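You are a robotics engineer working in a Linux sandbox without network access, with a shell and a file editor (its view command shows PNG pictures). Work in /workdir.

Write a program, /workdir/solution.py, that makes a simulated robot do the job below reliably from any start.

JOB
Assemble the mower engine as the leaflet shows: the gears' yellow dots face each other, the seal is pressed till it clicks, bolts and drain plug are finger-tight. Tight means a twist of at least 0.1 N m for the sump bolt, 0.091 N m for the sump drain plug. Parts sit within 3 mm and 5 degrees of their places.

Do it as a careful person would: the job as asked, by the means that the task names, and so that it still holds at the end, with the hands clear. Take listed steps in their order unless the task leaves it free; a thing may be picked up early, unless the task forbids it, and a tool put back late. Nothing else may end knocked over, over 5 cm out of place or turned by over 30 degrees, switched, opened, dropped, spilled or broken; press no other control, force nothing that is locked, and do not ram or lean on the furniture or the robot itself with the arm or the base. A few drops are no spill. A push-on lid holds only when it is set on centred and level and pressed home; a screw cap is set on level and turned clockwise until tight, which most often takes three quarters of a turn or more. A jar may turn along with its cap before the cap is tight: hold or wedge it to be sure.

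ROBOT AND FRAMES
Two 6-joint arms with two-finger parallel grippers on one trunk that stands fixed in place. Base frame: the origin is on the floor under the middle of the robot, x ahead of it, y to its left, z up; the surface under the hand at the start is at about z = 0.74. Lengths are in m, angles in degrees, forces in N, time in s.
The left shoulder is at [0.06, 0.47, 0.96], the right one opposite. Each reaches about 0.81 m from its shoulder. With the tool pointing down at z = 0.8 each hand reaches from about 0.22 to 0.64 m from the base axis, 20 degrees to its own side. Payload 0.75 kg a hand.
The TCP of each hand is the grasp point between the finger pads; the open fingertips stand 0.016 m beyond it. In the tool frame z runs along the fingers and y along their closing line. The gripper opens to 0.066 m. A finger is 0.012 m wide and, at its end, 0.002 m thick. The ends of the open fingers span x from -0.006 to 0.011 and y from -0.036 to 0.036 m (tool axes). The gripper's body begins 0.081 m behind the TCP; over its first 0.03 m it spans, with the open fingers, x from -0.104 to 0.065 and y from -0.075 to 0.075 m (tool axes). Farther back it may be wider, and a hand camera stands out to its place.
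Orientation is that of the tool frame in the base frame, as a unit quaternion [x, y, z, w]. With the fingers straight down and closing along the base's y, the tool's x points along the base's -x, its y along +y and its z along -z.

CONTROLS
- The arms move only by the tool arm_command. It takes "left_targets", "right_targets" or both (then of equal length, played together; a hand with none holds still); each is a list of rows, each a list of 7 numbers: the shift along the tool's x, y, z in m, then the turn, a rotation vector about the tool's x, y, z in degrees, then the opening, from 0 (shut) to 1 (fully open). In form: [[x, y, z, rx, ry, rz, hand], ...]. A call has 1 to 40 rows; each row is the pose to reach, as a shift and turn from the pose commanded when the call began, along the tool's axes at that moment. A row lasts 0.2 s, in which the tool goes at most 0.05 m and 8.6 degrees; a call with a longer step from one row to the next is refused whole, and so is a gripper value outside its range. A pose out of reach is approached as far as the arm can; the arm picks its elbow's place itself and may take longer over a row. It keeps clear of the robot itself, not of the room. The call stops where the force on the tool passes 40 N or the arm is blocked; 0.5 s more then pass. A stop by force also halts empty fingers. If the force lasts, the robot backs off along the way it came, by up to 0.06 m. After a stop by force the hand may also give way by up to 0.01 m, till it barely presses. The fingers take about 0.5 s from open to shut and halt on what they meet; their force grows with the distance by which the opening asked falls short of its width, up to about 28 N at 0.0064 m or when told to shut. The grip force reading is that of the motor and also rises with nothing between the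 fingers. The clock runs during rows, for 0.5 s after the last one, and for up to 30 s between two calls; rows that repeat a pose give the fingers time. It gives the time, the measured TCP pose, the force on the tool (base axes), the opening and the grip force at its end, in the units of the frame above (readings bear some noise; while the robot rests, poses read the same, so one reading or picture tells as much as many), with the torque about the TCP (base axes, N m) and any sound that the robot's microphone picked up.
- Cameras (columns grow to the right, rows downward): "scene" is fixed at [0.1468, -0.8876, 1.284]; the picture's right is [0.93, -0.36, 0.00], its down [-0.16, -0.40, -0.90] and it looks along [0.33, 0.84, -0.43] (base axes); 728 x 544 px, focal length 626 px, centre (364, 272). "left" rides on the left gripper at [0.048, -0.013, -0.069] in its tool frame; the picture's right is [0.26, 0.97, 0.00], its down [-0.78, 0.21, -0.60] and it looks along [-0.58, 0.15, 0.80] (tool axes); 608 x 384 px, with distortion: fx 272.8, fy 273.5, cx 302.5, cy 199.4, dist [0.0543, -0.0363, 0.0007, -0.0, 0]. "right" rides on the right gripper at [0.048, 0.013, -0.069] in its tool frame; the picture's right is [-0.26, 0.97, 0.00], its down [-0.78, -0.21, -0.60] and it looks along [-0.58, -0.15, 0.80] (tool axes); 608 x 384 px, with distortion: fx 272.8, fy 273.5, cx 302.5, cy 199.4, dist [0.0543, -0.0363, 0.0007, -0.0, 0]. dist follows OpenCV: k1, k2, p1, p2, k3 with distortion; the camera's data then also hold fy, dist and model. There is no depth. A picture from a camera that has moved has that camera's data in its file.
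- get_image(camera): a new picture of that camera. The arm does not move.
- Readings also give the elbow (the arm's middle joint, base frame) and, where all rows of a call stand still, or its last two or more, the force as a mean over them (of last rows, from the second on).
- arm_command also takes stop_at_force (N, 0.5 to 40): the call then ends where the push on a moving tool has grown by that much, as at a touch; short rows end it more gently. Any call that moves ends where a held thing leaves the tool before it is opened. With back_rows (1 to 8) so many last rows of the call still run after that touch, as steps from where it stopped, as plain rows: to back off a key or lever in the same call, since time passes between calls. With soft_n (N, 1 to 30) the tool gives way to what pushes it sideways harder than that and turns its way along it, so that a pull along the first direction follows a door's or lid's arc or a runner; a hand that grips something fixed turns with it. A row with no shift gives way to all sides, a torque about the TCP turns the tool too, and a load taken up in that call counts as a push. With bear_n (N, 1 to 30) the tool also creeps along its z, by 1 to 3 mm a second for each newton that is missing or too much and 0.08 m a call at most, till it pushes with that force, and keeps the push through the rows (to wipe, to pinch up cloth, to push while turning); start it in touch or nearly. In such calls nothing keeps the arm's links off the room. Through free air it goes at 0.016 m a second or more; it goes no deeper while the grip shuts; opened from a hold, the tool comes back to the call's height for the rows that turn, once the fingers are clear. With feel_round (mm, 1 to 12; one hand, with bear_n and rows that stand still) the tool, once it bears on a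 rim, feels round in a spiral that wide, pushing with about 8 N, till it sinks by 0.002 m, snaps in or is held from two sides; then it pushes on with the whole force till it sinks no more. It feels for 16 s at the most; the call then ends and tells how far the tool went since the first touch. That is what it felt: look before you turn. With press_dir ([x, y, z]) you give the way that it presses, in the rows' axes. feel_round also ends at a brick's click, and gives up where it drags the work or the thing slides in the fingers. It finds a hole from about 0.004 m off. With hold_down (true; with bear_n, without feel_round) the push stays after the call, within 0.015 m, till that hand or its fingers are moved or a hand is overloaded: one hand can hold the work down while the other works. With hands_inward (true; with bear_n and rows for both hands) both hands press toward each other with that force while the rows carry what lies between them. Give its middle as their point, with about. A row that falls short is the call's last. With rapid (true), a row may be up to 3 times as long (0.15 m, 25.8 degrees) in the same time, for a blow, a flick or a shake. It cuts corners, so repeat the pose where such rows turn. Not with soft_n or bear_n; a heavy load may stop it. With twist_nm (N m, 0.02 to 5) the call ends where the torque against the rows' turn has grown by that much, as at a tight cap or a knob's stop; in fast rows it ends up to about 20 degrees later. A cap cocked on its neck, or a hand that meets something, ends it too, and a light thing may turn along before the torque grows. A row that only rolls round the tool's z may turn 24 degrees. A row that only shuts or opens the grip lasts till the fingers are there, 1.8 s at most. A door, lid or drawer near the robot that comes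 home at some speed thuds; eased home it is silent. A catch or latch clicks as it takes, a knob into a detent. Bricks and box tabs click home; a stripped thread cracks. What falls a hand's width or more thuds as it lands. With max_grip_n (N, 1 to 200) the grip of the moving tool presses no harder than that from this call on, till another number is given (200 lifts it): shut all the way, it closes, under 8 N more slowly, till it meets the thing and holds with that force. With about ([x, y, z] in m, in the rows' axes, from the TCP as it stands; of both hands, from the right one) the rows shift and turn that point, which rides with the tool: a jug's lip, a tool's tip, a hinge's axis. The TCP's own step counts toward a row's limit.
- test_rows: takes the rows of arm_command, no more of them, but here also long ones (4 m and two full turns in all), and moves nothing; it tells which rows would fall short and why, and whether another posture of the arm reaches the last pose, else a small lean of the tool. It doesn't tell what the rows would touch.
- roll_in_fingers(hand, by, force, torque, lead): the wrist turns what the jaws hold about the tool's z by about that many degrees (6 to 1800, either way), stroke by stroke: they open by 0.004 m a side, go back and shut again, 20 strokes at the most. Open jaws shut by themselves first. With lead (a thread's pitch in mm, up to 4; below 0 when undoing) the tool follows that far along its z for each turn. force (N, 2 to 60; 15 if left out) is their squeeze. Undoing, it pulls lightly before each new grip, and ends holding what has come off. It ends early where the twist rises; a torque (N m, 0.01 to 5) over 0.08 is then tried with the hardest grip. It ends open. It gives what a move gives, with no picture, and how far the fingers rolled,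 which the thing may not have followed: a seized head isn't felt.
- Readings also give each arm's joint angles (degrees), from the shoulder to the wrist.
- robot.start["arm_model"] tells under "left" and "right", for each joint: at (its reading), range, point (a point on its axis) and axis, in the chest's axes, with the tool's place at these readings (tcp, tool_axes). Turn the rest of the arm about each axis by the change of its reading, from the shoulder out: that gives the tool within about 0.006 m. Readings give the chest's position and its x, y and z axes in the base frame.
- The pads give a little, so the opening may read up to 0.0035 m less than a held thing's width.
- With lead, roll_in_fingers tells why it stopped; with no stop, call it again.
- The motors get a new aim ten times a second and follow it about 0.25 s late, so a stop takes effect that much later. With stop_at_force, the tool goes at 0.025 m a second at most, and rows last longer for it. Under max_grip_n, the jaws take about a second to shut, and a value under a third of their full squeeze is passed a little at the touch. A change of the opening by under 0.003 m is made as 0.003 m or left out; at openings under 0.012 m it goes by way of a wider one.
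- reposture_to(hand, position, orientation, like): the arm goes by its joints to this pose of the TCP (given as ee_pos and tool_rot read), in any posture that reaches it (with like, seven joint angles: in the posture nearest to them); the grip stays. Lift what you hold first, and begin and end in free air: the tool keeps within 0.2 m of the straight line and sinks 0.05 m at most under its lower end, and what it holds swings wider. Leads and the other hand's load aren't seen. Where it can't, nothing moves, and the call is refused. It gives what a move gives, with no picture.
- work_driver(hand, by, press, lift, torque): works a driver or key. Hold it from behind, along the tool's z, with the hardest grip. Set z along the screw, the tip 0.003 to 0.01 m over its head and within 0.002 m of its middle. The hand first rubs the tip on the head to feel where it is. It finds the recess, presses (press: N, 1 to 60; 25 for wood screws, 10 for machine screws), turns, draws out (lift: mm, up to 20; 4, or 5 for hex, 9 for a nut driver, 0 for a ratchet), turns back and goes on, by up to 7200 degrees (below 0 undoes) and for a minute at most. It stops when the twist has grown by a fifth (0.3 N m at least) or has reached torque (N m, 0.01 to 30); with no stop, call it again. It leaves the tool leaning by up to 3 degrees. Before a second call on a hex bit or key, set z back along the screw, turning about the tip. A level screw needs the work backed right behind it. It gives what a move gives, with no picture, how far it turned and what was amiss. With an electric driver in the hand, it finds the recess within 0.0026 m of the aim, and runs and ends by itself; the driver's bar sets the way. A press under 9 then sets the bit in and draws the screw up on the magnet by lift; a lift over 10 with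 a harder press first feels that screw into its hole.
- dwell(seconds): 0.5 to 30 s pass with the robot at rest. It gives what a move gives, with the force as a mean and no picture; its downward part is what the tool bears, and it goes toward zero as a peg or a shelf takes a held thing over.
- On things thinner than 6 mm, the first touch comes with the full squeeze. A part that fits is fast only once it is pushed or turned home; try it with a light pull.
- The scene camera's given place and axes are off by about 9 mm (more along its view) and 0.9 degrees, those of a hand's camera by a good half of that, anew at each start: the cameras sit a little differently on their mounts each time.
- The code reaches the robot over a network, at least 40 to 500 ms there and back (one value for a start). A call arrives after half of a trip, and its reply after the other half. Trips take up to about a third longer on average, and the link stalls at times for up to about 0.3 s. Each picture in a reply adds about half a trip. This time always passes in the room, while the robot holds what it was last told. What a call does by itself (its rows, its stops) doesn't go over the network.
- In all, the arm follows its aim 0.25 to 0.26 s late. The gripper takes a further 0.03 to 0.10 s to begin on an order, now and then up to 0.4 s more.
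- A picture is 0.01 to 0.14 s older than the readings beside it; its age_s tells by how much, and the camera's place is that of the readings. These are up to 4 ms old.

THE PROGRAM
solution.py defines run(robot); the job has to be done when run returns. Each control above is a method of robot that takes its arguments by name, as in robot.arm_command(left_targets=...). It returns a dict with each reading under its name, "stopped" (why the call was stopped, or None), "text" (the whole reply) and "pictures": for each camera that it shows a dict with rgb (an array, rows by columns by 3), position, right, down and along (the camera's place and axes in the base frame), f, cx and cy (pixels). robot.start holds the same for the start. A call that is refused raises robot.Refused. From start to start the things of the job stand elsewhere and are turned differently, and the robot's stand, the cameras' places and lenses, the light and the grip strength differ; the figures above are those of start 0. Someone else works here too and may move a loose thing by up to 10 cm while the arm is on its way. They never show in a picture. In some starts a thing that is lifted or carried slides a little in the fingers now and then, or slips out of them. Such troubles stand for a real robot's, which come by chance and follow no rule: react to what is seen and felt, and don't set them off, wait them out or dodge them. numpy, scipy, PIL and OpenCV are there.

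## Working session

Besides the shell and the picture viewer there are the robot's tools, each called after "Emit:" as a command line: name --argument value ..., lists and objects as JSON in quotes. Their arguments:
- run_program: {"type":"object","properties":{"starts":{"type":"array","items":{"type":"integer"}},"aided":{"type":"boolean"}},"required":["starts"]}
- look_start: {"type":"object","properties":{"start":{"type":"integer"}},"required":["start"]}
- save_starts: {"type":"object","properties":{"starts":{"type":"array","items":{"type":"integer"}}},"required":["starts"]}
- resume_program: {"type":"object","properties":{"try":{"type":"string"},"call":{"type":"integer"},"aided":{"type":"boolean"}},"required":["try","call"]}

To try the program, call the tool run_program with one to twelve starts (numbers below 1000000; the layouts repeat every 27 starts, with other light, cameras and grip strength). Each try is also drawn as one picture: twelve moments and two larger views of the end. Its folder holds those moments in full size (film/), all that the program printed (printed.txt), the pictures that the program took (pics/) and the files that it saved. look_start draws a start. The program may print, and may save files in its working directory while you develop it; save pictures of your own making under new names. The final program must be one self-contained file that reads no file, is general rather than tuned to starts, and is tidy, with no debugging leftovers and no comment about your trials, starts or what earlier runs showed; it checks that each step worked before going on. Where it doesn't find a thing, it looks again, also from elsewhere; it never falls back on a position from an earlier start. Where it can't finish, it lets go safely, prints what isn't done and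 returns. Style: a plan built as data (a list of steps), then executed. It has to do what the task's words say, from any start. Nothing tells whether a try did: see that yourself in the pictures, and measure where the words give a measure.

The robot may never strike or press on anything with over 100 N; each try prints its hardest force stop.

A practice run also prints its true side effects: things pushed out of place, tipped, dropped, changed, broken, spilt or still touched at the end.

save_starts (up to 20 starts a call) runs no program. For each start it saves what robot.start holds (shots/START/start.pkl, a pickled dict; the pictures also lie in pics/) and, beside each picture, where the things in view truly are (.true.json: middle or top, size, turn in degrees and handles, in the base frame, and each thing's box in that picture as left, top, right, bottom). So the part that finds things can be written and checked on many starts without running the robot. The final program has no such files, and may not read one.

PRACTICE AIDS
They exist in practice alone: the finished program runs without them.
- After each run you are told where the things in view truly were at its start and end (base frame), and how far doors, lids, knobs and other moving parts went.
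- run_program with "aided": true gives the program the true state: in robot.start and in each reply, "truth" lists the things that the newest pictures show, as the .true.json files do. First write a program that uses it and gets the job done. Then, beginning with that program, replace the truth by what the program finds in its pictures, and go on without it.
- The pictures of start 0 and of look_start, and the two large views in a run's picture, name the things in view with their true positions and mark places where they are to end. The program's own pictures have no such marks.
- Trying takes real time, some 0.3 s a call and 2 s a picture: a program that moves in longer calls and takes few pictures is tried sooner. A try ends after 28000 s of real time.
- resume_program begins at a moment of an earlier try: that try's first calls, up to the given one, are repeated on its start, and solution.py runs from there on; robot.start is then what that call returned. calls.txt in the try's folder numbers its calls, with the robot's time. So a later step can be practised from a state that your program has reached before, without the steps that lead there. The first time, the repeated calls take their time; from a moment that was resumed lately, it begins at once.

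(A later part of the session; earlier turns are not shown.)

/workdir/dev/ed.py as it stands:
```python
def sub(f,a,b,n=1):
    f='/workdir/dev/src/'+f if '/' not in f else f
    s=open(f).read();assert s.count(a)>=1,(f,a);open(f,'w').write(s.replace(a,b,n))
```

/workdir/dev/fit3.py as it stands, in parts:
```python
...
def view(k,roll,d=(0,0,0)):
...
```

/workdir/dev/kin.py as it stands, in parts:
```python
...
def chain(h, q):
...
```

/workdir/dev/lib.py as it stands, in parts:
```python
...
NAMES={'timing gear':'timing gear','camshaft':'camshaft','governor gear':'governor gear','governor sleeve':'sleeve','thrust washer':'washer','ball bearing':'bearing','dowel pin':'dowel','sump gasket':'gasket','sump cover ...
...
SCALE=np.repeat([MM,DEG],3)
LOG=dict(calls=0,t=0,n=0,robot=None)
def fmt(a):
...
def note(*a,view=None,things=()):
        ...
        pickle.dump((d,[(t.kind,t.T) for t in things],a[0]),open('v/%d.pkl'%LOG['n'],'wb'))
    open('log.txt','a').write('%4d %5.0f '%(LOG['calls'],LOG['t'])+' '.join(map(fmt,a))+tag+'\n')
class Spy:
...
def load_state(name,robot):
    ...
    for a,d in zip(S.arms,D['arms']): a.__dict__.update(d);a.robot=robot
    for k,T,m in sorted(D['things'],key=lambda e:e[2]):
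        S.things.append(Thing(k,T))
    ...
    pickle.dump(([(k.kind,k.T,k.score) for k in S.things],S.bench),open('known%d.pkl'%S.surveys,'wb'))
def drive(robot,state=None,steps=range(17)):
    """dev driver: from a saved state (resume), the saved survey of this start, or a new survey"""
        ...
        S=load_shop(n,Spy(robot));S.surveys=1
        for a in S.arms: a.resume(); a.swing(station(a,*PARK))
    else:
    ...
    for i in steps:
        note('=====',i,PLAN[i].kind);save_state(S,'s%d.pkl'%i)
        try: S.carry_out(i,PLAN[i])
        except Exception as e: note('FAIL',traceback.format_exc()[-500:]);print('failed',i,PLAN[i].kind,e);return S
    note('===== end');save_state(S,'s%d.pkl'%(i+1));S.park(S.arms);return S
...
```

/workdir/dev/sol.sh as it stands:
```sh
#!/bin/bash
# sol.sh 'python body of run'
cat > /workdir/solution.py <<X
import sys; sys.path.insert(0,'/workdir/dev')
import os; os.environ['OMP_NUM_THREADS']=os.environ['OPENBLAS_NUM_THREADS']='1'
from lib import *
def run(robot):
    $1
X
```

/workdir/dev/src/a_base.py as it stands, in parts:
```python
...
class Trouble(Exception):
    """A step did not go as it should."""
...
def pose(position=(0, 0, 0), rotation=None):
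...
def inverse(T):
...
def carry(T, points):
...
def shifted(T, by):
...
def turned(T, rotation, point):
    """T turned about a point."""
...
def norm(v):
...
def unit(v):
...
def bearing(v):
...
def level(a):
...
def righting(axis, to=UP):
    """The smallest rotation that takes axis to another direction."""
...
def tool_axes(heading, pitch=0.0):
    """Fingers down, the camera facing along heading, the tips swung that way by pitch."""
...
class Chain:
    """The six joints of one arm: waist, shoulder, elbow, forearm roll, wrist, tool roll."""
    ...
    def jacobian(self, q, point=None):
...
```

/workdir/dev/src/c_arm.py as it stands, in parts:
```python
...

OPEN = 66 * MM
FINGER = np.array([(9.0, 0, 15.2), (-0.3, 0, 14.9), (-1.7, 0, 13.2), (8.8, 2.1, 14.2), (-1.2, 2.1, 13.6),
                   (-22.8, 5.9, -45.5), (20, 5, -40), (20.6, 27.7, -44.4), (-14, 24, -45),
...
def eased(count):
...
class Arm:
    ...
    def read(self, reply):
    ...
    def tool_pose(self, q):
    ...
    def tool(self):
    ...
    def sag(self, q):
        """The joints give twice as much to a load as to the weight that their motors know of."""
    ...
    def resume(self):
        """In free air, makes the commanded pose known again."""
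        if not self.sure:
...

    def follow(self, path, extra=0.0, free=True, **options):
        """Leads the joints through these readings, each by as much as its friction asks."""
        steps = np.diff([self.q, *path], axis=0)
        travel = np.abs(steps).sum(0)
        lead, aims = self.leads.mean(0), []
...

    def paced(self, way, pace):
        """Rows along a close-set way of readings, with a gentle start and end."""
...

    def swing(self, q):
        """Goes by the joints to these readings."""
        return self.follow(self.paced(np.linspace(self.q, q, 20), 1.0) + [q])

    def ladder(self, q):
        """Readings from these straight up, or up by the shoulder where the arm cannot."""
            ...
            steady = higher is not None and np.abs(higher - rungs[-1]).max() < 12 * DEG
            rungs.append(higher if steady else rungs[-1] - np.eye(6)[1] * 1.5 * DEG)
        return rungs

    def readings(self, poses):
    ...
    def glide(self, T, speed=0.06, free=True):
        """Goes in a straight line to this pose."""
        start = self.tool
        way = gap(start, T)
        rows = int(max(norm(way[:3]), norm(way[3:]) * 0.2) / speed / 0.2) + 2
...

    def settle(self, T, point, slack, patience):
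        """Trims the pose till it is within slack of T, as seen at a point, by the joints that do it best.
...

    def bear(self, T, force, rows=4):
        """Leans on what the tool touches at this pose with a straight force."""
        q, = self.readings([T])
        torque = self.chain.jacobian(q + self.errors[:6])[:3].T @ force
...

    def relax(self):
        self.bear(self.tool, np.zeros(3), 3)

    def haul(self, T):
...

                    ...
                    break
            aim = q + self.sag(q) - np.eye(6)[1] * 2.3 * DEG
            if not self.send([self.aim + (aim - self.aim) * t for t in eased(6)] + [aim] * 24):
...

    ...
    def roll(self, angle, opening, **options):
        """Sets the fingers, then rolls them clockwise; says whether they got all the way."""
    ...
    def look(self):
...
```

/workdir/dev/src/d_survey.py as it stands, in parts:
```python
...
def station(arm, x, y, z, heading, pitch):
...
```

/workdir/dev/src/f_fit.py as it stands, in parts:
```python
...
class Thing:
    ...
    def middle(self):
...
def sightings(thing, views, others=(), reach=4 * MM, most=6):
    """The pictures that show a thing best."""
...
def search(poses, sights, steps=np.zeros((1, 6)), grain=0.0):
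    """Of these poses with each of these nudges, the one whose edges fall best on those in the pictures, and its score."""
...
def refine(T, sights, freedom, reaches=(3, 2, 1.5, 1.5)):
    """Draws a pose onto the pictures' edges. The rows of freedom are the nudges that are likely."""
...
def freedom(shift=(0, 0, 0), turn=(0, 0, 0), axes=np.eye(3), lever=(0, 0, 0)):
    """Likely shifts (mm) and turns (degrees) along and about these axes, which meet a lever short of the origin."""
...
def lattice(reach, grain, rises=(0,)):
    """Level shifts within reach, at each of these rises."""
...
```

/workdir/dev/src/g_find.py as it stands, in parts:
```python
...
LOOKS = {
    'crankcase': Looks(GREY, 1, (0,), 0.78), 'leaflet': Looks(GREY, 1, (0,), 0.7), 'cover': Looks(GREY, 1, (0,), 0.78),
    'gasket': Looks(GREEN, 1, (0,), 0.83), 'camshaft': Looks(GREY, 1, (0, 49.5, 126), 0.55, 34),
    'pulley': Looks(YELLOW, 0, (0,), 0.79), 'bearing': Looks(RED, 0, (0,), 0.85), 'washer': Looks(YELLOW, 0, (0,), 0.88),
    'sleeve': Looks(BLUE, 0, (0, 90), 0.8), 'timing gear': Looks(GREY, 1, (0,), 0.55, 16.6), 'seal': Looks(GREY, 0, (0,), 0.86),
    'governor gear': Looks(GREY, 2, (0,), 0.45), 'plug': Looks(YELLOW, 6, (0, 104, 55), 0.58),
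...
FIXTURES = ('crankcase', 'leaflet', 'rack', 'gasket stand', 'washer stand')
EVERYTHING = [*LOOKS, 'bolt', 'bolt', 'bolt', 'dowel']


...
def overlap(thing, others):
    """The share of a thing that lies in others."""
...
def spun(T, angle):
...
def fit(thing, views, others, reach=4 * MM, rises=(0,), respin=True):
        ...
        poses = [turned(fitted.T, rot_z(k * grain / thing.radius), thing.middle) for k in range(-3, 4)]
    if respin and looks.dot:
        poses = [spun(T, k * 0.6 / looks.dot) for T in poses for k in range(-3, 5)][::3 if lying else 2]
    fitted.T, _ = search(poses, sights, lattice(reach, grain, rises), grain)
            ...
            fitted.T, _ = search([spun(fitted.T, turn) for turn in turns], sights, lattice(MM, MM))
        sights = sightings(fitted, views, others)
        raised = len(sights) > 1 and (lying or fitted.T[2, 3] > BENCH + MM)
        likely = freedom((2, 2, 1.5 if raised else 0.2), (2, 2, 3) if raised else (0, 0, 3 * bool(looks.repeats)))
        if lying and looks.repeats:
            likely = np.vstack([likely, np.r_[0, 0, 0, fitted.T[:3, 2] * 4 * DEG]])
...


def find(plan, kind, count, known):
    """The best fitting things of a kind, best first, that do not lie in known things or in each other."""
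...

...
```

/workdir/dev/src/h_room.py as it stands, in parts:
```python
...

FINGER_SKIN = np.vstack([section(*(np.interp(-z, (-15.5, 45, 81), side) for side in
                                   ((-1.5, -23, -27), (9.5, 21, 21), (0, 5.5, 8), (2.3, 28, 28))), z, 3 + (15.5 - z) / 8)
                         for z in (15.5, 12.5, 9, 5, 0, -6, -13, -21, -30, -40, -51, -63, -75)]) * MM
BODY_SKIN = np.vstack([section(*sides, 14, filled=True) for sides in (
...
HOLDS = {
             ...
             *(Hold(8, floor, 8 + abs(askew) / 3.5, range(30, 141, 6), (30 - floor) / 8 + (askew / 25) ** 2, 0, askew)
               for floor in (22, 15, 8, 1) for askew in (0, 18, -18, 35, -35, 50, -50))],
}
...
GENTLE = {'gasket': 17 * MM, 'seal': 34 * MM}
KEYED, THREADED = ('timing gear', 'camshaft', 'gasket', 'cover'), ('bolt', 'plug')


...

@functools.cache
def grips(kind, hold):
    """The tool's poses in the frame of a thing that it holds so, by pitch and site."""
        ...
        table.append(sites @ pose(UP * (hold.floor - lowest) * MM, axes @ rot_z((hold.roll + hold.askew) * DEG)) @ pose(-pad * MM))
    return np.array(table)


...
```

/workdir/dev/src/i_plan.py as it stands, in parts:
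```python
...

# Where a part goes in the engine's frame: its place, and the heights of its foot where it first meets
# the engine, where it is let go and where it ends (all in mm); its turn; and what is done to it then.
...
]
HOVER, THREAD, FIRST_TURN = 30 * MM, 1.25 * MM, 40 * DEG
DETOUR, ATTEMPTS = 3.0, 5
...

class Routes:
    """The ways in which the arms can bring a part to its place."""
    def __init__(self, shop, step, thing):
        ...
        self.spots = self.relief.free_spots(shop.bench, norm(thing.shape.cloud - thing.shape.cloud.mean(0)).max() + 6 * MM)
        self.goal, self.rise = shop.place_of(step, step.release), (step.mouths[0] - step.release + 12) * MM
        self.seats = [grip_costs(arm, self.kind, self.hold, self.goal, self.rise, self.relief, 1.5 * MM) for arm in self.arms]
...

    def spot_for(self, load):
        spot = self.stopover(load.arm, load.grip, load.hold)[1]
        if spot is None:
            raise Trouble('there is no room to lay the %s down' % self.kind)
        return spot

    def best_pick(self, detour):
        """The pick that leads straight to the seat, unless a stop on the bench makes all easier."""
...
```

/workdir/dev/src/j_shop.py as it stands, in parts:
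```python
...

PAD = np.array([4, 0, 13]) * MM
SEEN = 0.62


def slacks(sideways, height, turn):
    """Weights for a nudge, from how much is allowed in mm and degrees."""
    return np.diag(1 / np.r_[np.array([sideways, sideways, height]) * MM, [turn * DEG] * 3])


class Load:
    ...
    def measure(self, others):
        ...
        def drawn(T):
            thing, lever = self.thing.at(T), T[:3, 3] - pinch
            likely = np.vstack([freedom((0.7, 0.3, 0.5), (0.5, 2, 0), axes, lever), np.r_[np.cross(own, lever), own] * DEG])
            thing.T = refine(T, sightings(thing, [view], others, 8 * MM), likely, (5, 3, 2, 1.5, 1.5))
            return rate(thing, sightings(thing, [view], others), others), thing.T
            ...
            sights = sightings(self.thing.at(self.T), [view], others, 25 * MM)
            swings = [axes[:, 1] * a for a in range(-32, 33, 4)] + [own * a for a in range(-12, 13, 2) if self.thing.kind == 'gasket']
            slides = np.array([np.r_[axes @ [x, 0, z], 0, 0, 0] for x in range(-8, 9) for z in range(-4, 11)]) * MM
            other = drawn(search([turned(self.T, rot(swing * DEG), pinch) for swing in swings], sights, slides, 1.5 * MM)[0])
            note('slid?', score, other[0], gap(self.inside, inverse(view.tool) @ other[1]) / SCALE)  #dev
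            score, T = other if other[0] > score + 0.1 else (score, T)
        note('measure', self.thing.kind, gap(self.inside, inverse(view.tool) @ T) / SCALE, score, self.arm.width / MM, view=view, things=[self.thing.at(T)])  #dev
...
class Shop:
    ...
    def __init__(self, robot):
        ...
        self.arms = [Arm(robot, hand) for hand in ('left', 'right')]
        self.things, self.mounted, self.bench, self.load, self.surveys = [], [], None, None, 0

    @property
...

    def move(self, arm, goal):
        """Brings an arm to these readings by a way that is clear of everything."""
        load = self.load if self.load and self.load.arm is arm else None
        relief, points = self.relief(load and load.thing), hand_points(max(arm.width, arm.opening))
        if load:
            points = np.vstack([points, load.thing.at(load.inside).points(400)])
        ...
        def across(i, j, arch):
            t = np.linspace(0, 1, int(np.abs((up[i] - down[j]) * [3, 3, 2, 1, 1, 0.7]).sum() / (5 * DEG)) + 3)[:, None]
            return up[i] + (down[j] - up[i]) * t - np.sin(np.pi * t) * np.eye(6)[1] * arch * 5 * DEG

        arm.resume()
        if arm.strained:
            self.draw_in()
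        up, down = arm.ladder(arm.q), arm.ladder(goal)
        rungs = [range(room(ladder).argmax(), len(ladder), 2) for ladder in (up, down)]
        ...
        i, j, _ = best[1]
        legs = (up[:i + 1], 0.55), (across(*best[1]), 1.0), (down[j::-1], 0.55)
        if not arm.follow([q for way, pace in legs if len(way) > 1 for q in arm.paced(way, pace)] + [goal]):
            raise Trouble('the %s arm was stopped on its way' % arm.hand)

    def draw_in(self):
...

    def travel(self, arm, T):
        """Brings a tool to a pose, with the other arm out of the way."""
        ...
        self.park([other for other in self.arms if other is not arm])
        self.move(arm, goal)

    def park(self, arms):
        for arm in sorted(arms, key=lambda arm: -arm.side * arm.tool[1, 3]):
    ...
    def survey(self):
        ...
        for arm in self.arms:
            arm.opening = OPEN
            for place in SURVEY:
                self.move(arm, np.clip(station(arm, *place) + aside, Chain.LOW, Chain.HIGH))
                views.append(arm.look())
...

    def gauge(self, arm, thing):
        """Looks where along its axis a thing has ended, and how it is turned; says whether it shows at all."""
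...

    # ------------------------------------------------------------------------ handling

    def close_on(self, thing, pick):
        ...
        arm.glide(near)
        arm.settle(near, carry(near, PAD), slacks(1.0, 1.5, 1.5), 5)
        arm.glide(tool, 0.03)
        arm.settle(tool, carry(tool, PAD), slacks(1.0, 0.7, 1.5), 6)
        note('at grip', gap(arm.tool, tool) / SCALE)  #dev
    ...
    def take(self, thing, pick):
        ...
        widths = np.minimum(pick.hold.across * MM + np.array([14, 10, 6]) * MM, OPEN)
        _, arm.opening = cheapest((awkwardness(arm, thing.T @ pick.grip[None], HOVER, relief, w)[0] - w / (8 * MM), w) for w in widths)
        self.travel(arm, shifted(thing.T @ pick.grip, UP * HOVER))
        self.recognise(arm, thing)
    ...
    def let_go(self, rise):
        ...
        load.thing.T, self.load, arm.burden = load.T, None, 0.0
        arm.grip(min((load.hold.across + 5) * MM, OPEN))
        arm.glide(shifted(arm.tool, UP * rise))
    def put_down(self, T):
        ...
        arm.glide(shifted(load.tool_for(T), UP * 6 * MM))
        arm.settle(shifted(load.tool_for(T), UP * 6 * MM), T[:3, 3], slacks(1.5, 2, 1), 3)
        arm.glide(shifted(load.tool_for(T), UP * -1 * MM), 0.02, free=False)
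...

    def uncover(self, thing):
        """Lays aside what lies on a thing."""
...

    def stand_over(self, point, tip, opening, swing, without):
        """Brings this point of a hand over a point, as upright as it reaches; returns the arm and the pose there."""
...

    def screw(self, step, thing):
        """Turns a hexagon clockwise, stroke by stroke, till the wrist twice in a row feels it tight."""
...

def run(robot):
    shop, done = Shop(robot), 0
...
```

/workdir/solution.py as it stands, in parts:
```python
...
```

```bash
cd /workdir/dev; cp -r src src_040; cat > e1.py <<'E'
from ed import sub
f='c_arm.py'
sub(f,"OPEN = 66 * MM\n","OPEN, SHOULDER = 66 * MM, np.eye(6)[1]\n")
sub(f,"rungs[-1] - np.eye(6)[1] * 1.5 * DEG","rungs[-1] - SHOULDER * 1.5 * DEG")
sub(f,"self.sag(q) - np.eye(6)[1] * 2.3 * DEG","self.sag(q) - SHOULDER * 2.3 * DEG")
sub(f,'''        """In free air, makes the commanded pose known again."""''','''        """Makes the commanded pose known again after a stop."""''')
sub(f,'''        steps = np.diff([self.q, *path], axis=0)
''','''        self.resume()
        steps = np.diff([self.q, *path], axis=0)
''')
sub(f,'''        """Goes in a straight line to this pose."""
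''','''        """Goes in a straight line to this pose."""
        self.resume()
''')
sub(f,'''        """Goes by the joints to these readings."""
        return self.follow(self.paced(np.linspace(self.q, q, 20), 1.0) + [q])

''','')
sub(f,'''    def swing(self, q):
''','')
sub(f,'''    def bear(self, T, force, rows=4):
        """Leans on what the tool touches at this pose with a straight force."""
''','''    def arc(self, q, point):
        """The nudge of a point of the tool, and the joints' turn, as the shoulder alone lifts it by a metre."""
        nudge = self.chain.jacobian(q + self.errors[:6], point)[:, 1]
        return nudge / nudge[2], SHOULDER / nudge[2]

    def poise(self, T, point, slack, height=3 * MM):
        """Settles just above a pose, on the arc along which the shoulder alone takes a point of the tool down to it."""
        q, = self.readings([T])
        nudge, turn = self.arc(q, point)
        above, upward = self.tool_pose(q + turn * height), np.eye(6)[2]
        self.glide(above, 0.03)
        self.settle(above, point + nudge[:3] * height, slack @ (np.eye(6) - np.outer(nudge - upward, upward)), 10)

    def dip(self, depth):
        """Goes down by the shoulder alone, which strays least."""
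        turn = self.arc(self.q, self.tool[:3, 3])[1]
        self.follow([self.q - turn * depth * t for t in eased(6)], free=False)

    def bear(self, T, force, rows=4):
        """Leans on what the tool touches at this pose with a straight force."""
        self.resume()
''')
sub(f,'''    def relax(self):
''','''    def shove(self, T, most):
        """Leans on what lies under the tool, harder whenever it sinks no more, till the tool is down at this pose."""
        for force in np.arange(8, most + 1, 6):
            before = np.inf
            while 0 < (height := self.tool[2, 3] - T[2, 3]) < before - 0.5 * MM:
                ran, before = self.bear(shifted(T, UP * height), -UP * force), height
                note('bear', force, gap(T, self.tool) / SCALE, self.force)  #dev
                if not ran:
                    return

    def relax(self):
''')

f='g_find.py'
sub(f,'''    if respin and looks.dot:
        poses = [spun(T, k * 0.6''','''    if respin and looks.dot:
        poses = [spun(T, k * 0.6''')
sub(f,'''        sights = sightings(fitted, views, others)
        raised =''','''        sights = sightings(fitted, views, others)
        if looks.dot:
            fitted.T, _ = search([spun(fitted.T, turn) for turn in NEXT_TEETH], sights, lattice(0.5 * MM, 0.5 * MM))
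        raised =''')
sub(f,'''def find(plan, kind, count, known):''','''def fit_on_axis(thing, views, others, highest):
    """The thing where the pictures show it: in its place, up to so much above it, or caught on one dowel."""
    turns = NEXT_TEETH if LOOKS[thing.kind].dot else np.arange(0, 60 if thing.kind in THREADED else 1, 10) * DEG
    likely = freedom((0.4, 0.4, 2), (0.2, 0.2, 2 * bool(LOOKS[thing.kind].repeats)))
    trials = [(shifted(thing.T, UP * rise), turns, 0.5 * MM, likely) for rise in np.arange(0, highest + 3 * MM, 6 * MM)]
    if thing.kind in BROAD:
        for high, low in itertools.permutations(carry(thing.T, feet(thing.kind))):
            caught = turned(thing.T, righting(unit(high - low), unit(high - low + UP * 9 * MM)), low)
            trials.append((caught, np.arange(-2, 2.1, 0.5) * DEG, 3 * MM, freedom((2, 2, 2), (2, 2, 1))))
    fits = []
    for T, turns, reach, likely in trials:
        seen = thing.at(T)
        sights = sightings(seen, views, others, 8 * MM)
        steps = lattice(reach, max(reach / 3, 0.5 * MM), np.arange(-3, 4) * MM)
        seen.T = refine(search([spun(T, turn) for turn in turns], sights, steps, MM)[0], sights, likely)
        seen.score = rate(seen, sightings(seen, views, others), others) - 0.04 * bool(fits)
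        fits.append(seen)
    return max(fits, key=lambda seen: seen.score)


def find(plan, kind, count, known):''')
sub(f,'''EVERYTHING = [*LOOKS, 'bolt', 'bolt', 'bolt', 'dowel']
''','''KEYED, THREADED, BROAD = ('timing gear', 'camshaft', 'gasket', 'cover'), ('bolt', 'plug'), ('gasket', 'cover')
EVERYTHING = [*LOOKS, 'bolt', 'bolt', 'bolt', 'dowel']
NEXT_TEETH = np.arange(-8, 9) * DEG


def feet(kind):
    """The points of a part that have to find their holes or pins."""
    return np.c_[DOWELS_AT, [0, 0]] * MM if kind in BROAD else np.zeros((1, 3))
''')

f='h_room.py'
sub(f,"KEYED, THREADED = ('timing gear', 'camshaft', 'gasket', 'cover'), ('bolt', 'plug')\n",
'''# How far apart (mm) the fingertips stand on a part to press it down.
PRESSING = {'timing gear': 27, 'sleeve': 0, 'washer': 27, 'bearing': 27, 'dowel': 0, 'cover': 39, 'seal': 27, 'pulley': 22}
''')
sub(f,'''@functools.cache
def grips(kind, hold):''','''def fouls(kind, hold, grip):
    """Whether the shutting fingers would meet a wider piece of the thing than the one that they are to hold."""
    x, y, z = (carry(inverse(squared(grip, hold)), SHAPES[kind].cloud) / MM).T
    back, front, inner = (np.interp(-z, FINGER_DEPTHS, side) for side in FINGER_SIDES[:3])
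    return ((x > back - 2.5) & (x < front + 2.5) & (z < 17) & (np.abs(y) - inner > hold.width / 2 + 1)).any()


@functools.cache
def grips(kind, hold):''')
sub(f,'''    return np.array(table)
''','''    return np.array([row for row in table if not (hold.cost and fouls(kind, hold, row[0]))])
''')
sub(f,'''FINGER_SKIN = np.vstack([section(*(np.interp(-z, (-15.5, 45, 81), side) for side in
                                   ((-1.5, -23, -27), (9.5, 21, 21), (0, 5.5, 8), (2.3, 28, 28))), z, 3 + (15.5 - z) / 8)
''','''FINGER_DEPTHS, FINGER_SIDES = (-15.5, 45, 81), ((-1.5, -23, -27), (9.5, 21, 21), (0, 5.5, 8), (2.3, 28, 28))
FINGER_SKIN = np.vstack([section(*(np.interp(-z, FINGER_DEPTHS, side) for side in FINGER_SIDES), z, 3 + (15.5 - z) / 8)
''')
sub(f,"for floor in (22, 15, 8, 1) for","for floor in (19, 13, 7, 1) for")
E
python e1.py; cat > t_foul.py <<'E'
from lib import *
for h in HOLDS['bolt'][1:]:
    if h.askew in(0,35):
        g=grips('bolt',h);print(fmt(h),g.shape,[int(round(np.arccos(-r[0,2,2])/DEG*np.sign(r[0,0,2]))) for r in g])
E
OMP_NUM_THREADS=1 python t_foul.py
```

```text
H(19.5,90,0) (1, 60, 4, 4) [82]
H(19,0,0) (15, 60, 4, 4) [-102, -96, -90, -84, -72, -66, 90, 96, 102, 108, 114, 120, 126, 132, 138]
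H(19,0,35) (15, 60, 4, 4) [-102, -96, -90, -84, -72, -66, 90, 96, 102, 108, 114, 120, 126, 132, 138]
H(13,0,0) (31, 60, 4, 4) [-138, -132, -126, -120, -114, -108, -102, -96, -90, -84, -78, -72, -66, -60, -54, -48, 54, 60, 66, 72, 78, 84, 90, 96, 102, 108, 114, 120, 126, 132, 138]
H(13,0,35) (31, 60, 4, 4) [-138, -132, -126, -120, -114, -108, -102, -96, -90, -84, -78, -72, -66, -60, -54, -48, 54, 60, 66, 72, 78, 84, 90, 96, 102, 108, 114, 120, 126, 132, 138]
H(7,0,0) (35, 60, 4, 4) [-138, -132, -126, -120, -114, -108, -102, -96, -90, -84, -78, -72, -66, -60, -54, -48, -42, -36, 42, 48, 54, 60, 66, 72, 78, 84, 90, 96, 102, 108, 114, 120, 126, 132, 138]
H(7,0,35) (35, 60, 4, 4) [-138, -132, -126, -120, -114, -108, -102, -96, -90, -84, -78, -72, -66, -60, -54, -48, -42, -36, 42, 48, 54, 60, 66, 72, 78, 84, 90, 96, 102, 108, 114, 120, 126, 132, 138]
H(1,0,0) (37, 60, 4, 4) [-138, -132, -126, -120, -114, -108, -102, -96, -90, -84, -78, -72, -66, -60, -54, -48, -42, -36, -30, 36, 42, 48, 54, 60, 66, 72, 78, 84, 90, 96, 102, 108, 114, 120, 126, 132, 138]
H(1,0,35) (37, 60, 4, 4) [-138, -132, -126, -120, -114, -108, -102, -96, -90, -84, -78, -72, -66, -60, -54, -48, -42, -36, -30, 36, 42, 48, 54, 60, 66, 72, 78, 84, 90, 96, 102, 108, 114, 120, 126, 132, 138]
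```

```bash
cd /workdir/dev; cat > e2.py <<'E'
from ed import sub
sub('h_room.py',"    return ((x > back - 2.5) & (x < front + 2.5) & (z < 17) & (np.abs(y) - inner > hold.width / 2 + 1)).any()\n",
"""    between = (x > back - 2.5) & (x < front + 2.5) & (z < 17)
    return sum((side * y - inner).max(initial=0, where=between) for side in (1, -1)) > hold.width + 2
""")
f='i_plan.py'
s=open('src/'+f).read()
a=s.index('# Where a part goes');b=s.index('HOVER, THREAD')
s=s[:a]+'''# Where a part goes in the engine's frame: its place, and the heights of its foot where it has to find a way in,
# where it is let go and where it ends (all in mm); how hard it may be pushed (N); its turn; what is done to it then.
Step = namedtuple('Step', 'kind at mouths release seat force turn finish', defaults=(0, 0.0, None))
CRANK_END, CRANK_STEP = 146, 120
PLAN = [
    Step('timing gear', (0, 0), [CRANK_END, CRANK_STEP], 61.6, 61.6, 14, bearing(CAM_AT)),
    Step('camshaft', CAM_AT, [39], 27, 27, 8, bearing(CAM_AT) + np.pi),
    Step('governor gear', GOVERNOR_AT, [86.5], 62.8, 62.8),
    Step('sleeve', GOVERNOR_AT, [86.5], 73.5, 73.5),
    Step('washer', (0, 0), [CRANK_END], 122, 75.6),
    Step('bearing', (0, 0), [CRANK_END, CRANK_STEP], 112, 77.6, 8, finish='press'),
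    *(Step('dowel', at, [RIM], 64, 61.7, 26, finish='press') for at in DOWELS_AT),
    Step('gasket', (0, 0), [81.7], 75.7, RIM),
    Step('cover', (0, 0), [CRANK_END, 111.5, 88], 73.5, 73.5, 14),
    *(Step('bolt', at, [98.2], 70, 60.7, finish='screw') for at in BOLTS_AT),
    Step('plug', PLUG_AT, [103.8], 104.3, 95.2, finish='screw'),
    Step('seal', (0, 0), [CRANK_END], 122, 108, finish='press'),
    Step('pulley', (0, 0), [CRANK_END], 119.9, 119.9, 20),
]
'''+s[b:]
open('src/'+f,'w').write(s)
sub(f,'''    def spot_for(self, load):
        spot = self.stopover(load.arm, load.grip, load.hold)[1]
        if spot is None:
            raise Trouble('there is no room to lay the %s down' % self.kind)
        return spot

''','')
sub(f,"self.goal, self.rise = shop.place_of(step, step.release), (step.mouths[0] - step.release + 12) * MM",
      "self.goal, self.rise = shop.place_of(step, step.release), clearance(step, step.release)")
sub(f,'''class Routes:''','''def clearance(step, height):
    """How far above this height a hand is clear of the engine."""
    return (step.mouths[0] + 12 - height) * MM


class Routes:''')
E
python e2.py; OMP_NUM_THREADS=1 python t_foul.py | head -3
python - <<'E'
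s=open('/workdir/dev/src/j_shop.py').read()
def rep(a,b):
    global s
    assert a in s,a
    s=s.replace(a,b,1)
rep('''PAD = np.array([4, 0, 13]) * MM
SEEN = 0.62


def slacks(sideways, height, turn):
    """Weights for a nudge, from how much is allowed in mm and degrees."""
    return np.diag(1 / np.r_[np.array([sideways, sideways, height]) * MM, [turn * DEG] * 3])
''','''PAD, TIP = np.array([4, 0, 13]) * MM, np.array([4, 0, 15]) * MM
SEEN, PLAIN, FLUSH = 0.62, 0.85, 2 * MM


def slacks(sideways, height, tilt, spin):
    """Weights for a nudge, from how much is allowed in mm and degrees."""
    return np.diag(1 / np.r_[np.array([sideways, sideways, height]) * MM, np.array([tilt, tilt, spin]) * DEG])
''')
rep('''            likely = np.vstack([freedom((0.7, 0.3, 0.5), (0.5, 2, 0), axes, lever), np.r_[np.cross(own, lever), own] * DEG])
''','''            likely = np.vstack([freedom((0.7, 0.3, 0.7), (2 if thing.kind == 'gasket' else 0.5, 2, 0), axes, lever),
                                np.r_[np.cross(own, lever), own] * DEG])
''')
rep('''            swings = [axes[:, 1] * a for a in range(-32, 33, 4)] + [own * a for a in range(-12, 13, 2) if self.thing.kind == 'gasket']
            slides = np.array([np.r_[axes @ [x, 0, z], 0, 0, 0] for x in range(-8, 9) for z in range(-4, 11)]) * MM
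''','''            swings = [axes[:, 1] * a for a in range(-32, 33, 4)]
            if self.thing.kind == 'gasket':
                swings += [axis * a for axis in (own, axes[:, 0]) for a in range(-12, 13, 2)]
            slides = np.array([np.r_[axes @ [x, 0, z], 0, 0, 0] for x in range(-8, 9) for z in range(-10, 11)]) * MM
''')
rep('''self.things, self.mounted, self.bench, self.load, self.surveys = [], [], None, None, 0
''','''self.things, self.mounted, self.bench, self.surveys = [], [], None, 0
        self.busy, self.load = None, None
''')
rep('''        arm.resume()
        if arm.strained:
            self.draw_in()
        up, down''','''        if arm is not self.busy:
            # A stop of the other arm may have reset this one's commanded pose.
            self.busy, arm.sure = arm, False
        arm.resume()
        if load and arm.strained:
            self.draw_in()
        up, down''')
rep("np.sin(np.pi * t) * np.eye(6)[1] * arch","np.sin(np.pi * t) * SHOULDER * arch")
# ---- getting about: stand_over moves here
a=s.index('    def stand_over(');b=s.index('    def screw(')
s=s[:a]+s[b:]
rep('''    def park(self, arms):''','''    def stand_over(self, point, tip, opening, rise, without=None, swing=0.0, shunned=()):
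        """Brings a point of a hand over a point, as upright as it reaches; returns the arm and its pose down there."""
        relief, options = self.relief(without), []
        for arm in self.arms:
            outward = bearing(point - arm.chain.shoulder)
            for slant, turn in [(0, turn) for turn in range(-150, 151, 15)] + [(slant, 0) for slant in range(2, 31, 2)]:
                tool = pose(point, tool_axes(outward + turn * DEG, slant * DEG)) @ pose(-tip)
                sweep = np.array([spun(tool, angle) for angle in (-swing, 0, swing)])
                cost = awkwardness(arm, sweep, rise, relief, opening).max() + slant / 4 + abs(turn) / 90
                cost += sum(12 * np.exp(-norm(carry(tool, arm.mount[:3, 3]) - view.eye) / (60 * MM)) for view in shunned)
                options.append((cost + 0.5 * (arm is not self.busy), arm, tool))
        cost, arm, tool = cheapest(options)
        note('stand', arm.hand, cost, float(np.arccos(-tool[2, 2]) / DEG))  #dev
        if not np.isfinite(cost):
            raise Trouble('no hand reaches the engine')
        arm.opening = opening
        self.travel(arm, shifted(tool, UP * rise))
        return arm, tool

    def park(self, arms):''')
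a=s.index('    def gauge(');b=s.index('    # ------------------------------------------------------------------------ handling')
s=s[:a]+'''    def gauge(self, step, thing):
        """Looks how high a part stands over its seat; from elsewhere too, if that is not plain to see."""
        seat, others, views = self.place_of(step, step.seat), self.others(thing), []
        there = thing.at(spun(seat, bearing((inverse(seat) @ thing.T)[:, 0])))
        ahead = np.array([-0.6, 0, 0.8]) * max(65 * MM, 1.3 * thing.radius)
        for attempt in range(3):
            if attempt or step.kind in BROAD:
                self.stand_over(there.middle, ahead, OPEN, 0.0, shunned=views)
            views.append(self.busy.look())
            seen = fit_on_axis(there, views, others, max(step.release - step.seat, 24) * MM)
            proud = (carry(seen.T, feet(step.kind))[:, 2] - seat[2, 3]).max()
            note('gauge', thing.kind, gap(seat, seen.T) / SCALE, proud / MM, seen.score, view=views[-1], things=[seen])  #dev
            if seen.score > PLAIN and (attempt or not FLUSH < proud < 2 * FLUSH):
                break
        if seen.score < (0.8 if step.kind in BROAD else SEEN):
            self.mounted.remove(thing)
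            raise Trouble('the %s does not show in its place' % step.kind)
        thing.T = seen.T
        return proud

'''+s[b:]
rep("arm.settle(near, carry(near, PAD), slacks(1.0, 1.5, 1.5), 5)","arm.settle(near, carry(near, PAD), slacks(1, 1.5, 1.5, 1.5), 5)")
rep("arm.settle(tool, carry(tool, PAD), slacks(1.0, 0.7, 1.5), 6)","arm.settle(tool, carry(tool, PAD), slacks(1, 0.7, 1.5, 1.5), 6)")
rep("arm.grip(min((load.hold.across + 5) * MM, OPEN))","arm.grip(min(max(load.hold.across * MM, arm.width) + 5 * MM, OPEN))")
rep("slacks(1.5, 2, 1), 3)","slacks(1.5, 2, 1, 3), 3)")
a=s.index('    def uncover(')
s=s[:a]+'''    def lay_aside(self):
        """Sets the load down on a free place, or else where it came from."""
        load = self.load
        routes = Routes(self, next(step for step in PLAN if step.kind == load.thing.kind), load.thing)
        spot = None if load.thing.kind in BROAD else routes.stopover(load.arm, load.grip, load.hold)[1]
        self.put_down(load.origin if spot is None else spot)

    def uncover(self, thing):
        """Lays aside what lies on a thing."""
        for other in self.loose:
            resting = other.at(shifted(other.T, -UP * 2 * MM))
            if other.middle[2] > thing.middle[2] + MM and overlap(thing, [resting]) > 0.1:
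                self.take(other, Routes(self, next(step for step in PLAN if step.kind == other.kind), other).easiest())
                self.lay_aside()
                self.recognise(self.busy, other)

    def bring(self, routes, detour):
        """Carries the load over its place and returns its pose for letting go; or sets it down for a better grip."""
        load, arm = self.load, self.load.arm
        for _ in range(4):
            grip = load.grip
            cost, goal = routes.seating(arm, grip, load.hold)
            onward, spot = routes.stopover(arm, grip, load.hold) if cost > routes.least + detour else (np.inf, None)
            if onward + detour < cost:
                self.put_down(spot)
                return self.recognise(arm, load.thing)
            if not np.isfinite(cost):
                break
            self.travel(arm, shifted(load.tool_for(goal), UP * routes.rise))
            load.check(self.others(load.thing))
            if norm(gap(grip, load.grip)[3:]) < 3 * DEG:
                return goal
        raise Trouble('the %s lies badly in the fingers' % load.thing.kind)

    def fetch(self, step):
        """Brings a part for this step over its place; returns its pose for letting go."""
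        parts = [thing for thing in self.loose if thing.kind == step.kind]
        if not parts:
            raise Trouble('the %s is not to be seen' % step.kind)
        for thing in parts:
            self.uncover(thing)
        for detour in DETOUR * np.array([1, 4, 8, 100]):
            options = [Routes(self, step, thing) for thing in parts]
            pick, routes = min(((routes.best_pick(detour), routes) for routes in options), key=lambda option: option[0].cost)
            note('pick', step.kind, pick.arm.hand, pick.cost, pick.hold, float(np.arccos(-(routes.thing.T @ pick.grip)[2, 2]) / DEG))  #dev
            if not np.isfinite(pick.cost):
                break
            self.take(routes.thing, pick)
            goal, parts = self.bring(routes, detour), [routes.thing]
            if goal is not None:
                return goal
        raise Trouble('no hand can bring the %s to its place' % step.kind)

    # ------------------------------------------------------------------------ fitting

    def mount(self, step):
        goal = self.fetch(step)
        Insertion(self, step, goal).run()
        self.mounted.append(self.load.thing)
        self.let_go(max(HOVER, clearance(step, step.release)))

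    def screw(self, step, thing, proud):
        """Turns a hexagon clockwise, stroke by stroke, till the wrist twice in a row feels it tight."""
        hold, seat, tip = HOLDS[step.kind][0], self.place_of(step, step.seat), np.array([0, 0, 11 * MM])
        opening = (hold.across + 7) * MM
        arm, home = self.stand_over(carry(seat, UP * (hold.floor + 5.5) * MM), tip, opening, HOVER + proud, thing, 60 * DEG)
        stroke = (120 if home[2, 2] < -np.cos(7 * DEG) else 60) * DEG
        arm.glide(spun(shifted(home, UP * (proud + 14 * MM)), -stroke / 2))
        tight = 0
        for count in range(int(10 * 360 * DEG / stroke)):
            tool = spun(shifted(home, UP * max(proud - THREAD * count * stroke / (360 * DEG), 0)), -stroke / 2)
            if count == 0 or not arm.sure:
                arm.glide(tool, 0.03)
            arm.settle(tool, carry(tool, tip), slacks(1.6, 1.5, 4, 4), 3)
            before = arm.q[5]  #dev
            tight = 0 if arm.roll(stroke, 0.0, twist_nm=0.15) else tight + 1
            gripped = 0.75 * hold.width < arm.width / MM < hold.across + 1
            note('stroke', count, (arm.q[5] - before) / DEG, arm.width / MM, gap(arm.tool, tool)[:3] / MM, arm.force) if tight or not gripped or count % 8 == 0 else 0  #dev
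            if tight:
                arm.grip(opening)
            else:
                arm.roll(-stroke, opening)
            if tight == 2 or not gripped:
                break
        arm.glide(shifted(home, UP * HOVER))
        if tight < 2 or not gripped:
            raise Trouble('the %s does not get tight' % step.kind)

    def press(self, step, thing, proud):
        """Presses a part home with the fingertips."""
        top = carry(self.place_of(step, step.seat), UP * thing.shape.high[2])
        rise = max(HOVER, proud + 12 * MM, clearance(step, step.seat + thing.shape.high[2] / MM))
        arm, home = self.stand_over(top, TIP, PRESSING[step.kind] * MM, rise, thing)
        arm.settle(shifted(home, UP * rise), top + UP * rise, slacks(1, 2, 1, 3), 4)
        arm.poise(shifted(home, UP * proud), top + UP * proud, slacks(0.8, 1.5, 1, 3))
        arm.dip(3 * MM + np.clip(proud, 2 * MM, 6 * MM))
        if proud > 10 * MM:
            arm.glide(shifted(home, UP * 2 * MM), 0.015, free=False)
        arm.shove(shifted(home, -UP * 3 * MM), 26 if step.finish else 14)
        note('pressed', gap(home, arm.tool) / SCALE, arm.force)  #dev
        arm.relax()
        arm.glide(shifted(home, UP * rise))

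    def secure(self, step, thing):
        """Finishes a part that has been set in; says whether it is home, or has to be set in anew."""
        proud, finish = self.gauge(step, thing), step.finish
        if proud > FLUSH and step.kind in PRESSING:
            finish = 'press'
        if finish:
            getattr(self, finish)(step, thing, proud)
            proud = self.gauge(step, thing)
        seat = self.place_of(step, step.seat)
        spin = bearing((inverse(seat) @ thing.T)[:, 0])
        if proud < FLUSH * (1.75 if step.kind in (*THREADED, 'gasket') else 1.25) and (abs(spin) < 3 * DEG or step.kind not in KEYED):
            thing.T = spun(seat, spin)
            return True
        if step.finish:
            raise Trouble('the %s does not go home' % step.kind)
        return False

    # ------------------------------------------------------------------------ the job

    def free_hands(self):
        """Sets down what a hand may still hold."""
        if self.load:
            self.load.measure(self.others(self.load.thing))
            if self.load.arm.width > 2 * MM and not (self.load.lost and self.load.thing.kind in GENTLE):
                self.lay_aside()
        self.load = None
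        for arm in self.arms:
            arm.burden = 0.0

    def carry_out(self, number, step):
        troubled = False
        for _ in range(ATTEMPTS):
            try:
                self.free_hands()
                if len(self.mounted) == number:
                    if troubled:
                        self.take_stock()
                    self.mount(step)
                if self.secure(step, self.mounted[number]):
                    return
                note('AGAIN')  #dev
                troubled = not self.mounted.pop()
            except Trouble as trouble:
                note('TROUBLE', trouble)  #dev
                print('Trouble: %s.' % trouble)
                troubled = True
        raise Trouble('the %s could not be fitted' % step.kind)


class Insertion:
    """Leads the load down its axis to the pose for letting go."""

    def __init__(self, shop, step, goal):
        self.load, self.arm, self.others = shop.load, shop.load.arm, shop.others(shop.load.thing)
        self.step, self.goal, self.feet = step, goal, feet(step.kind)
        self.slack = slacks(0.5, 1.2, *((0.5, 0.25) if step.kind in BROAD else (1, 1 if step.kind in KEYED else 4)))

    def part_at(self, height):
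        return shifted(self.goal, UP * (height - self.step.release) * MM)

    def tool_at(self, height):
        return self.load.tool_for(self.part_at(height))

    @property
    def height(self):
        return (carry(self.load.T, self.feet)[:, 2].max() - self.goal[2, 3]) / MM + self.step.release

    @property
    def astray(self):
        return norm((carry(self.load.T, self.feet) - carry(self.goal, self.feet))[:, :2]).max() > 3 * MM

    def enters(self, mouth, attempt):
        """Tries a mouth, each time a little elsewhere; says whether the part is in it."""
        arm, step = self.arm, self.step
        part = shifted(self.part_at(mouth), level(attempt * 137.5 * DEG) * np.sqrt(max(attempt - 1, 0)) * 0.6 * MM)
        if attempt:
            arm.glide(shifted(arm.tool, UP * max(mouth + 4 - self.height, 1) * MM), 0.03)
        arm.poise(self.load.tool_for(part), part[:3, 3], self.slack)
        note('over mouth', gap(self.load.T, part) / SCALE)  #dev
        arm.dip((self.height - max(mouth - 8, step.release - 2.5)) * MM)
        note('dipped', self.height - mouth, gap(self.load.T, self.part_at(self.height)) / SCALE, arm.force)  #dev
        inside = max(mouth - 4, step.release + 2)
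        arm.shove(self.tool_at(inside - 0.5), min(step.force, 14 + 6 * attempt))
        self.load.measure(self.others)
        return self.height < inside and not self.astray and (step.kind != 'plug' or self.caught())

    def caught(self):
        """The plug has nothing to guide it, so it gets its first turn here; then it has to withstand a light pull."""
        arm, part = self.arm, self.part_at(self.height - 2.5)
        arm.follow(arm.readings([self.load.tool_for(spun(part, -FIRST_TURN * t)) for t in eased(10)]), free=False)
        before = self.height
        arm.glide(shifted(arm.tool, UP * 6 * MM), 0.02, free=False)
        note('pulled', self.height - before, self.arm.force)  #dev
        return self.height < before + 2

    def run(self):
        arm, step = self.arm, self.step
        for mouth in step.mouths:
            if not any(self.enters(mouth, attempt) or self.load.lost for attempt in range(8)):
                raise Trouble('the %s does not go in' % step.kind)
            if self.load.lost:
                return
        if self.height > step.release + 1.5 and step.kind != 'plug':
            arm.glide(self.tool_at(step.release - 3 * (step.release == step.seat)), 0.03, free=False)
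            if step.mouths[-1] > CRANK_STEP > step.seat + 1:
                arm.settle(self.tool_at(step.release), self.goal[:3, 3], self.slack, 4)
            arm.shove(self.tool_at(step.release + 1.5), step.force)
        note('seated', self.height - step.release, gap(self.load.T, self.part_at(self.height)) / SCALE, arm.force)  #dev


'''+s[s.index('def run(robot):'):]
open('/workdir/dev/src/j_shop.py','w').write(s)
E
cat > e3.py <<'E'
from ed import sub
L='/workdir/dev/lib.py'
sub(L,"for a in S.arms: a.resume(); a.swing(station(a,*PARK))","for a in S.arms: a.resume(); a.follow(a.paced(np.linspace(a.q,station(a,*PARK),20),1.)+[station(a,*PARK)])")
sub(L,"    open('log.txt','a').write('%4d %5.0f '%(LOG['calls'],LOG['t'])","    open('log.txt','a').write('%4d %5.0f '%(LOG['calls'],LOG['t'])")
sub(L,"        note('=====',i,PLAN[i].kind);","        note('=====',i,PLAN[i].kind,'real %d cpu %d'%(time.time()-T0,time.process_time()));")
sub(L,"        try: S.carry_out(i,PLAN[i])\n","        try: S.carry_out(i,PLAN[i]);true_note(S,i)\n")
sub(L,"def drive(","""T0=time.time()
def true_note(S,i):
    p=S.mounted[i].middle;E=[e for e in LOG['robot'].truth or [] if NAMES.get(e['name'])==PLAN[i].kind and norm(np.subtract(e['centre'],p))<.03]
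    for e in E: note('true',PLAN[i].kind,'z %.1f'%(e['centre'][2]/MM-p[2]/MM),'yaw',e['yaw'],'tilt',e['tilt'],'engine %.1f'%(bearing(S.place_of(PLAN[0],0)[:,0])/DEG))
def drive(""")
sub(L,"    for k,T,m in sorted(D['things']","    S.busy=None\n    for k,T,m in sorted(D['things']")
E
python e3.py; OMP_NUM_THREADS=1 python -c "from lib import *"; python -m pyflakes src/j_shop.py 2>/dev/null | head -3; cat build.py
```

```text
H(19.5,90,0) (6, 60, 4, 4) [-98, -90, -82, 82, 90, 98]
H(19,0,0) (15, 60, 4, 4) [-102, -96, -90, -84, -72, -66, 90, 96, 102, 108, 114, 120, 126, 132, 138]
H(19,0,35) (15, 60, 4, 4) [-102, -96, -90, -84, -72, -66, 90, 96, 102, 108, 114, 120, 126, 132, 138]
"""concatenates src/*.py into /workdir/solution.py without the dev lines"""
import glob,re,py_compile
text=''.join(open(f).read() for f in sorted(glob.glob('/workdir/dev/src/*.py')))
lines=[l for l in text.split('\n') if not l.rstrip().endswith('#dev')]
open('/workdir/solution.py','w').write('\n'.join(lines))
py_compile.compile('/workdir/solution.py',cfile='/tmp/sol.pyc',doraise=True)
print(len(lines),'lines; longest',max(map(len,lines)))
```

```bash
cd /workdir/dev; cat > e4.py <<'E'
from ed import sub
f='j_shop.py'
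sub(f,"                troubled = not self.mounted.pop()\n","                self.mounted.pop()\n                troubled = False\n")
sub(f,"if step.mouths[-1] > CRANK_STEP > step.seat + 1:","if step.release > CRANK_STEP:")
sub(f,'''    def move(self, arm, goal):
        """Brings an arm to these readings by a way that is clear of everything."""
        load = self.load if self.load and self.load.arm is arm else None
        relief, points = self.relief(load and load.thing), hand_points(max(arm.width, arm.opening))
''','''    def move(self, arm, goal, opening=None):
        """Brings an arm to these readings by a way that is clear of everything, and sets the fingers once it is up."""
        load, opening = self.load if self.load and self.load.arm is arm else None, arm.opening if opening is None else opening
        relief, points = self.relief(load and load.thing), hand_points(max(arm.width, opening))
''')
sub(f,'''        legs = (up[:i + 1], 0.55), (across(*best[1]), 1.0), (down[j::-1], 0.55)
        if not arm.follow([q for way, pace in legs if len(way) > 1 for q in arm.paced(way, pace)] + [goal]):
            raise Trouble('the %s arm was stopped on its way' % arm.hand)
''','''        rising, over, sinking = (arm.paced(way, pace) if len(way) > 1 else []
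                                 for way, pace in ((up[:i + 1], 0.55), (across(*best[1]), 1.0), (down[j::-1], 0.55)))
        onward = over + sinking + [goal]
        for path, fingers in [(rising, arm.opening), (onward, opening)] if rising and opening > arm.opening else [(rising + onward, opening)]:
            if not arm.follow(path, opening=fingers):
                raise Trouble('the %s arm was stopped on its way' % arm.hand)
''')
sub(f,"    def travel(self, arm, T):","    def travel(self, arm, T, opening=None):")
sub(f,"        self.move(arm, goal)\n","        self.move(arm, goal, opening)\n")
sub(f,"        arm.opening = opening\n        self.travel(arm, shifted(tool, UP * rise))","        self.travel(arm, shifted(tool, UP * rise), opening)")
sub(f,"            arm.opening = OPEN\n            for place in SURVEY:\n                self.move(arm, np.clip(station(arm, *place) + aside, Chain.LOW, Chain.HIGH))",
      "            for place in SURVEY:\n                self.move(arm, np.clip(station(arm, *place) + aside, Chain.LOW, Chain.HIGH), OPEN)")
sub(f,"_, arm.opening = cheapest(","_, opening = cheapest(")
sub(f,"self.travel(arm, shifted(thing.T @ pick.grip, UP * HOVER))","self.travel(arm, shifted(thing.T @ pick.grip, UP * HOVER), opening)")
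E
python e4.py; OMP_NUM_THREADS=1 python -c "from lib import *"; ./sol.sh 'drive(robot)'; (top -b -d 60 -n 70 -w 120 | grep -A6 "PID USER" > /tmp/top.log 2>&1 &)
```

```text
(no output)
```

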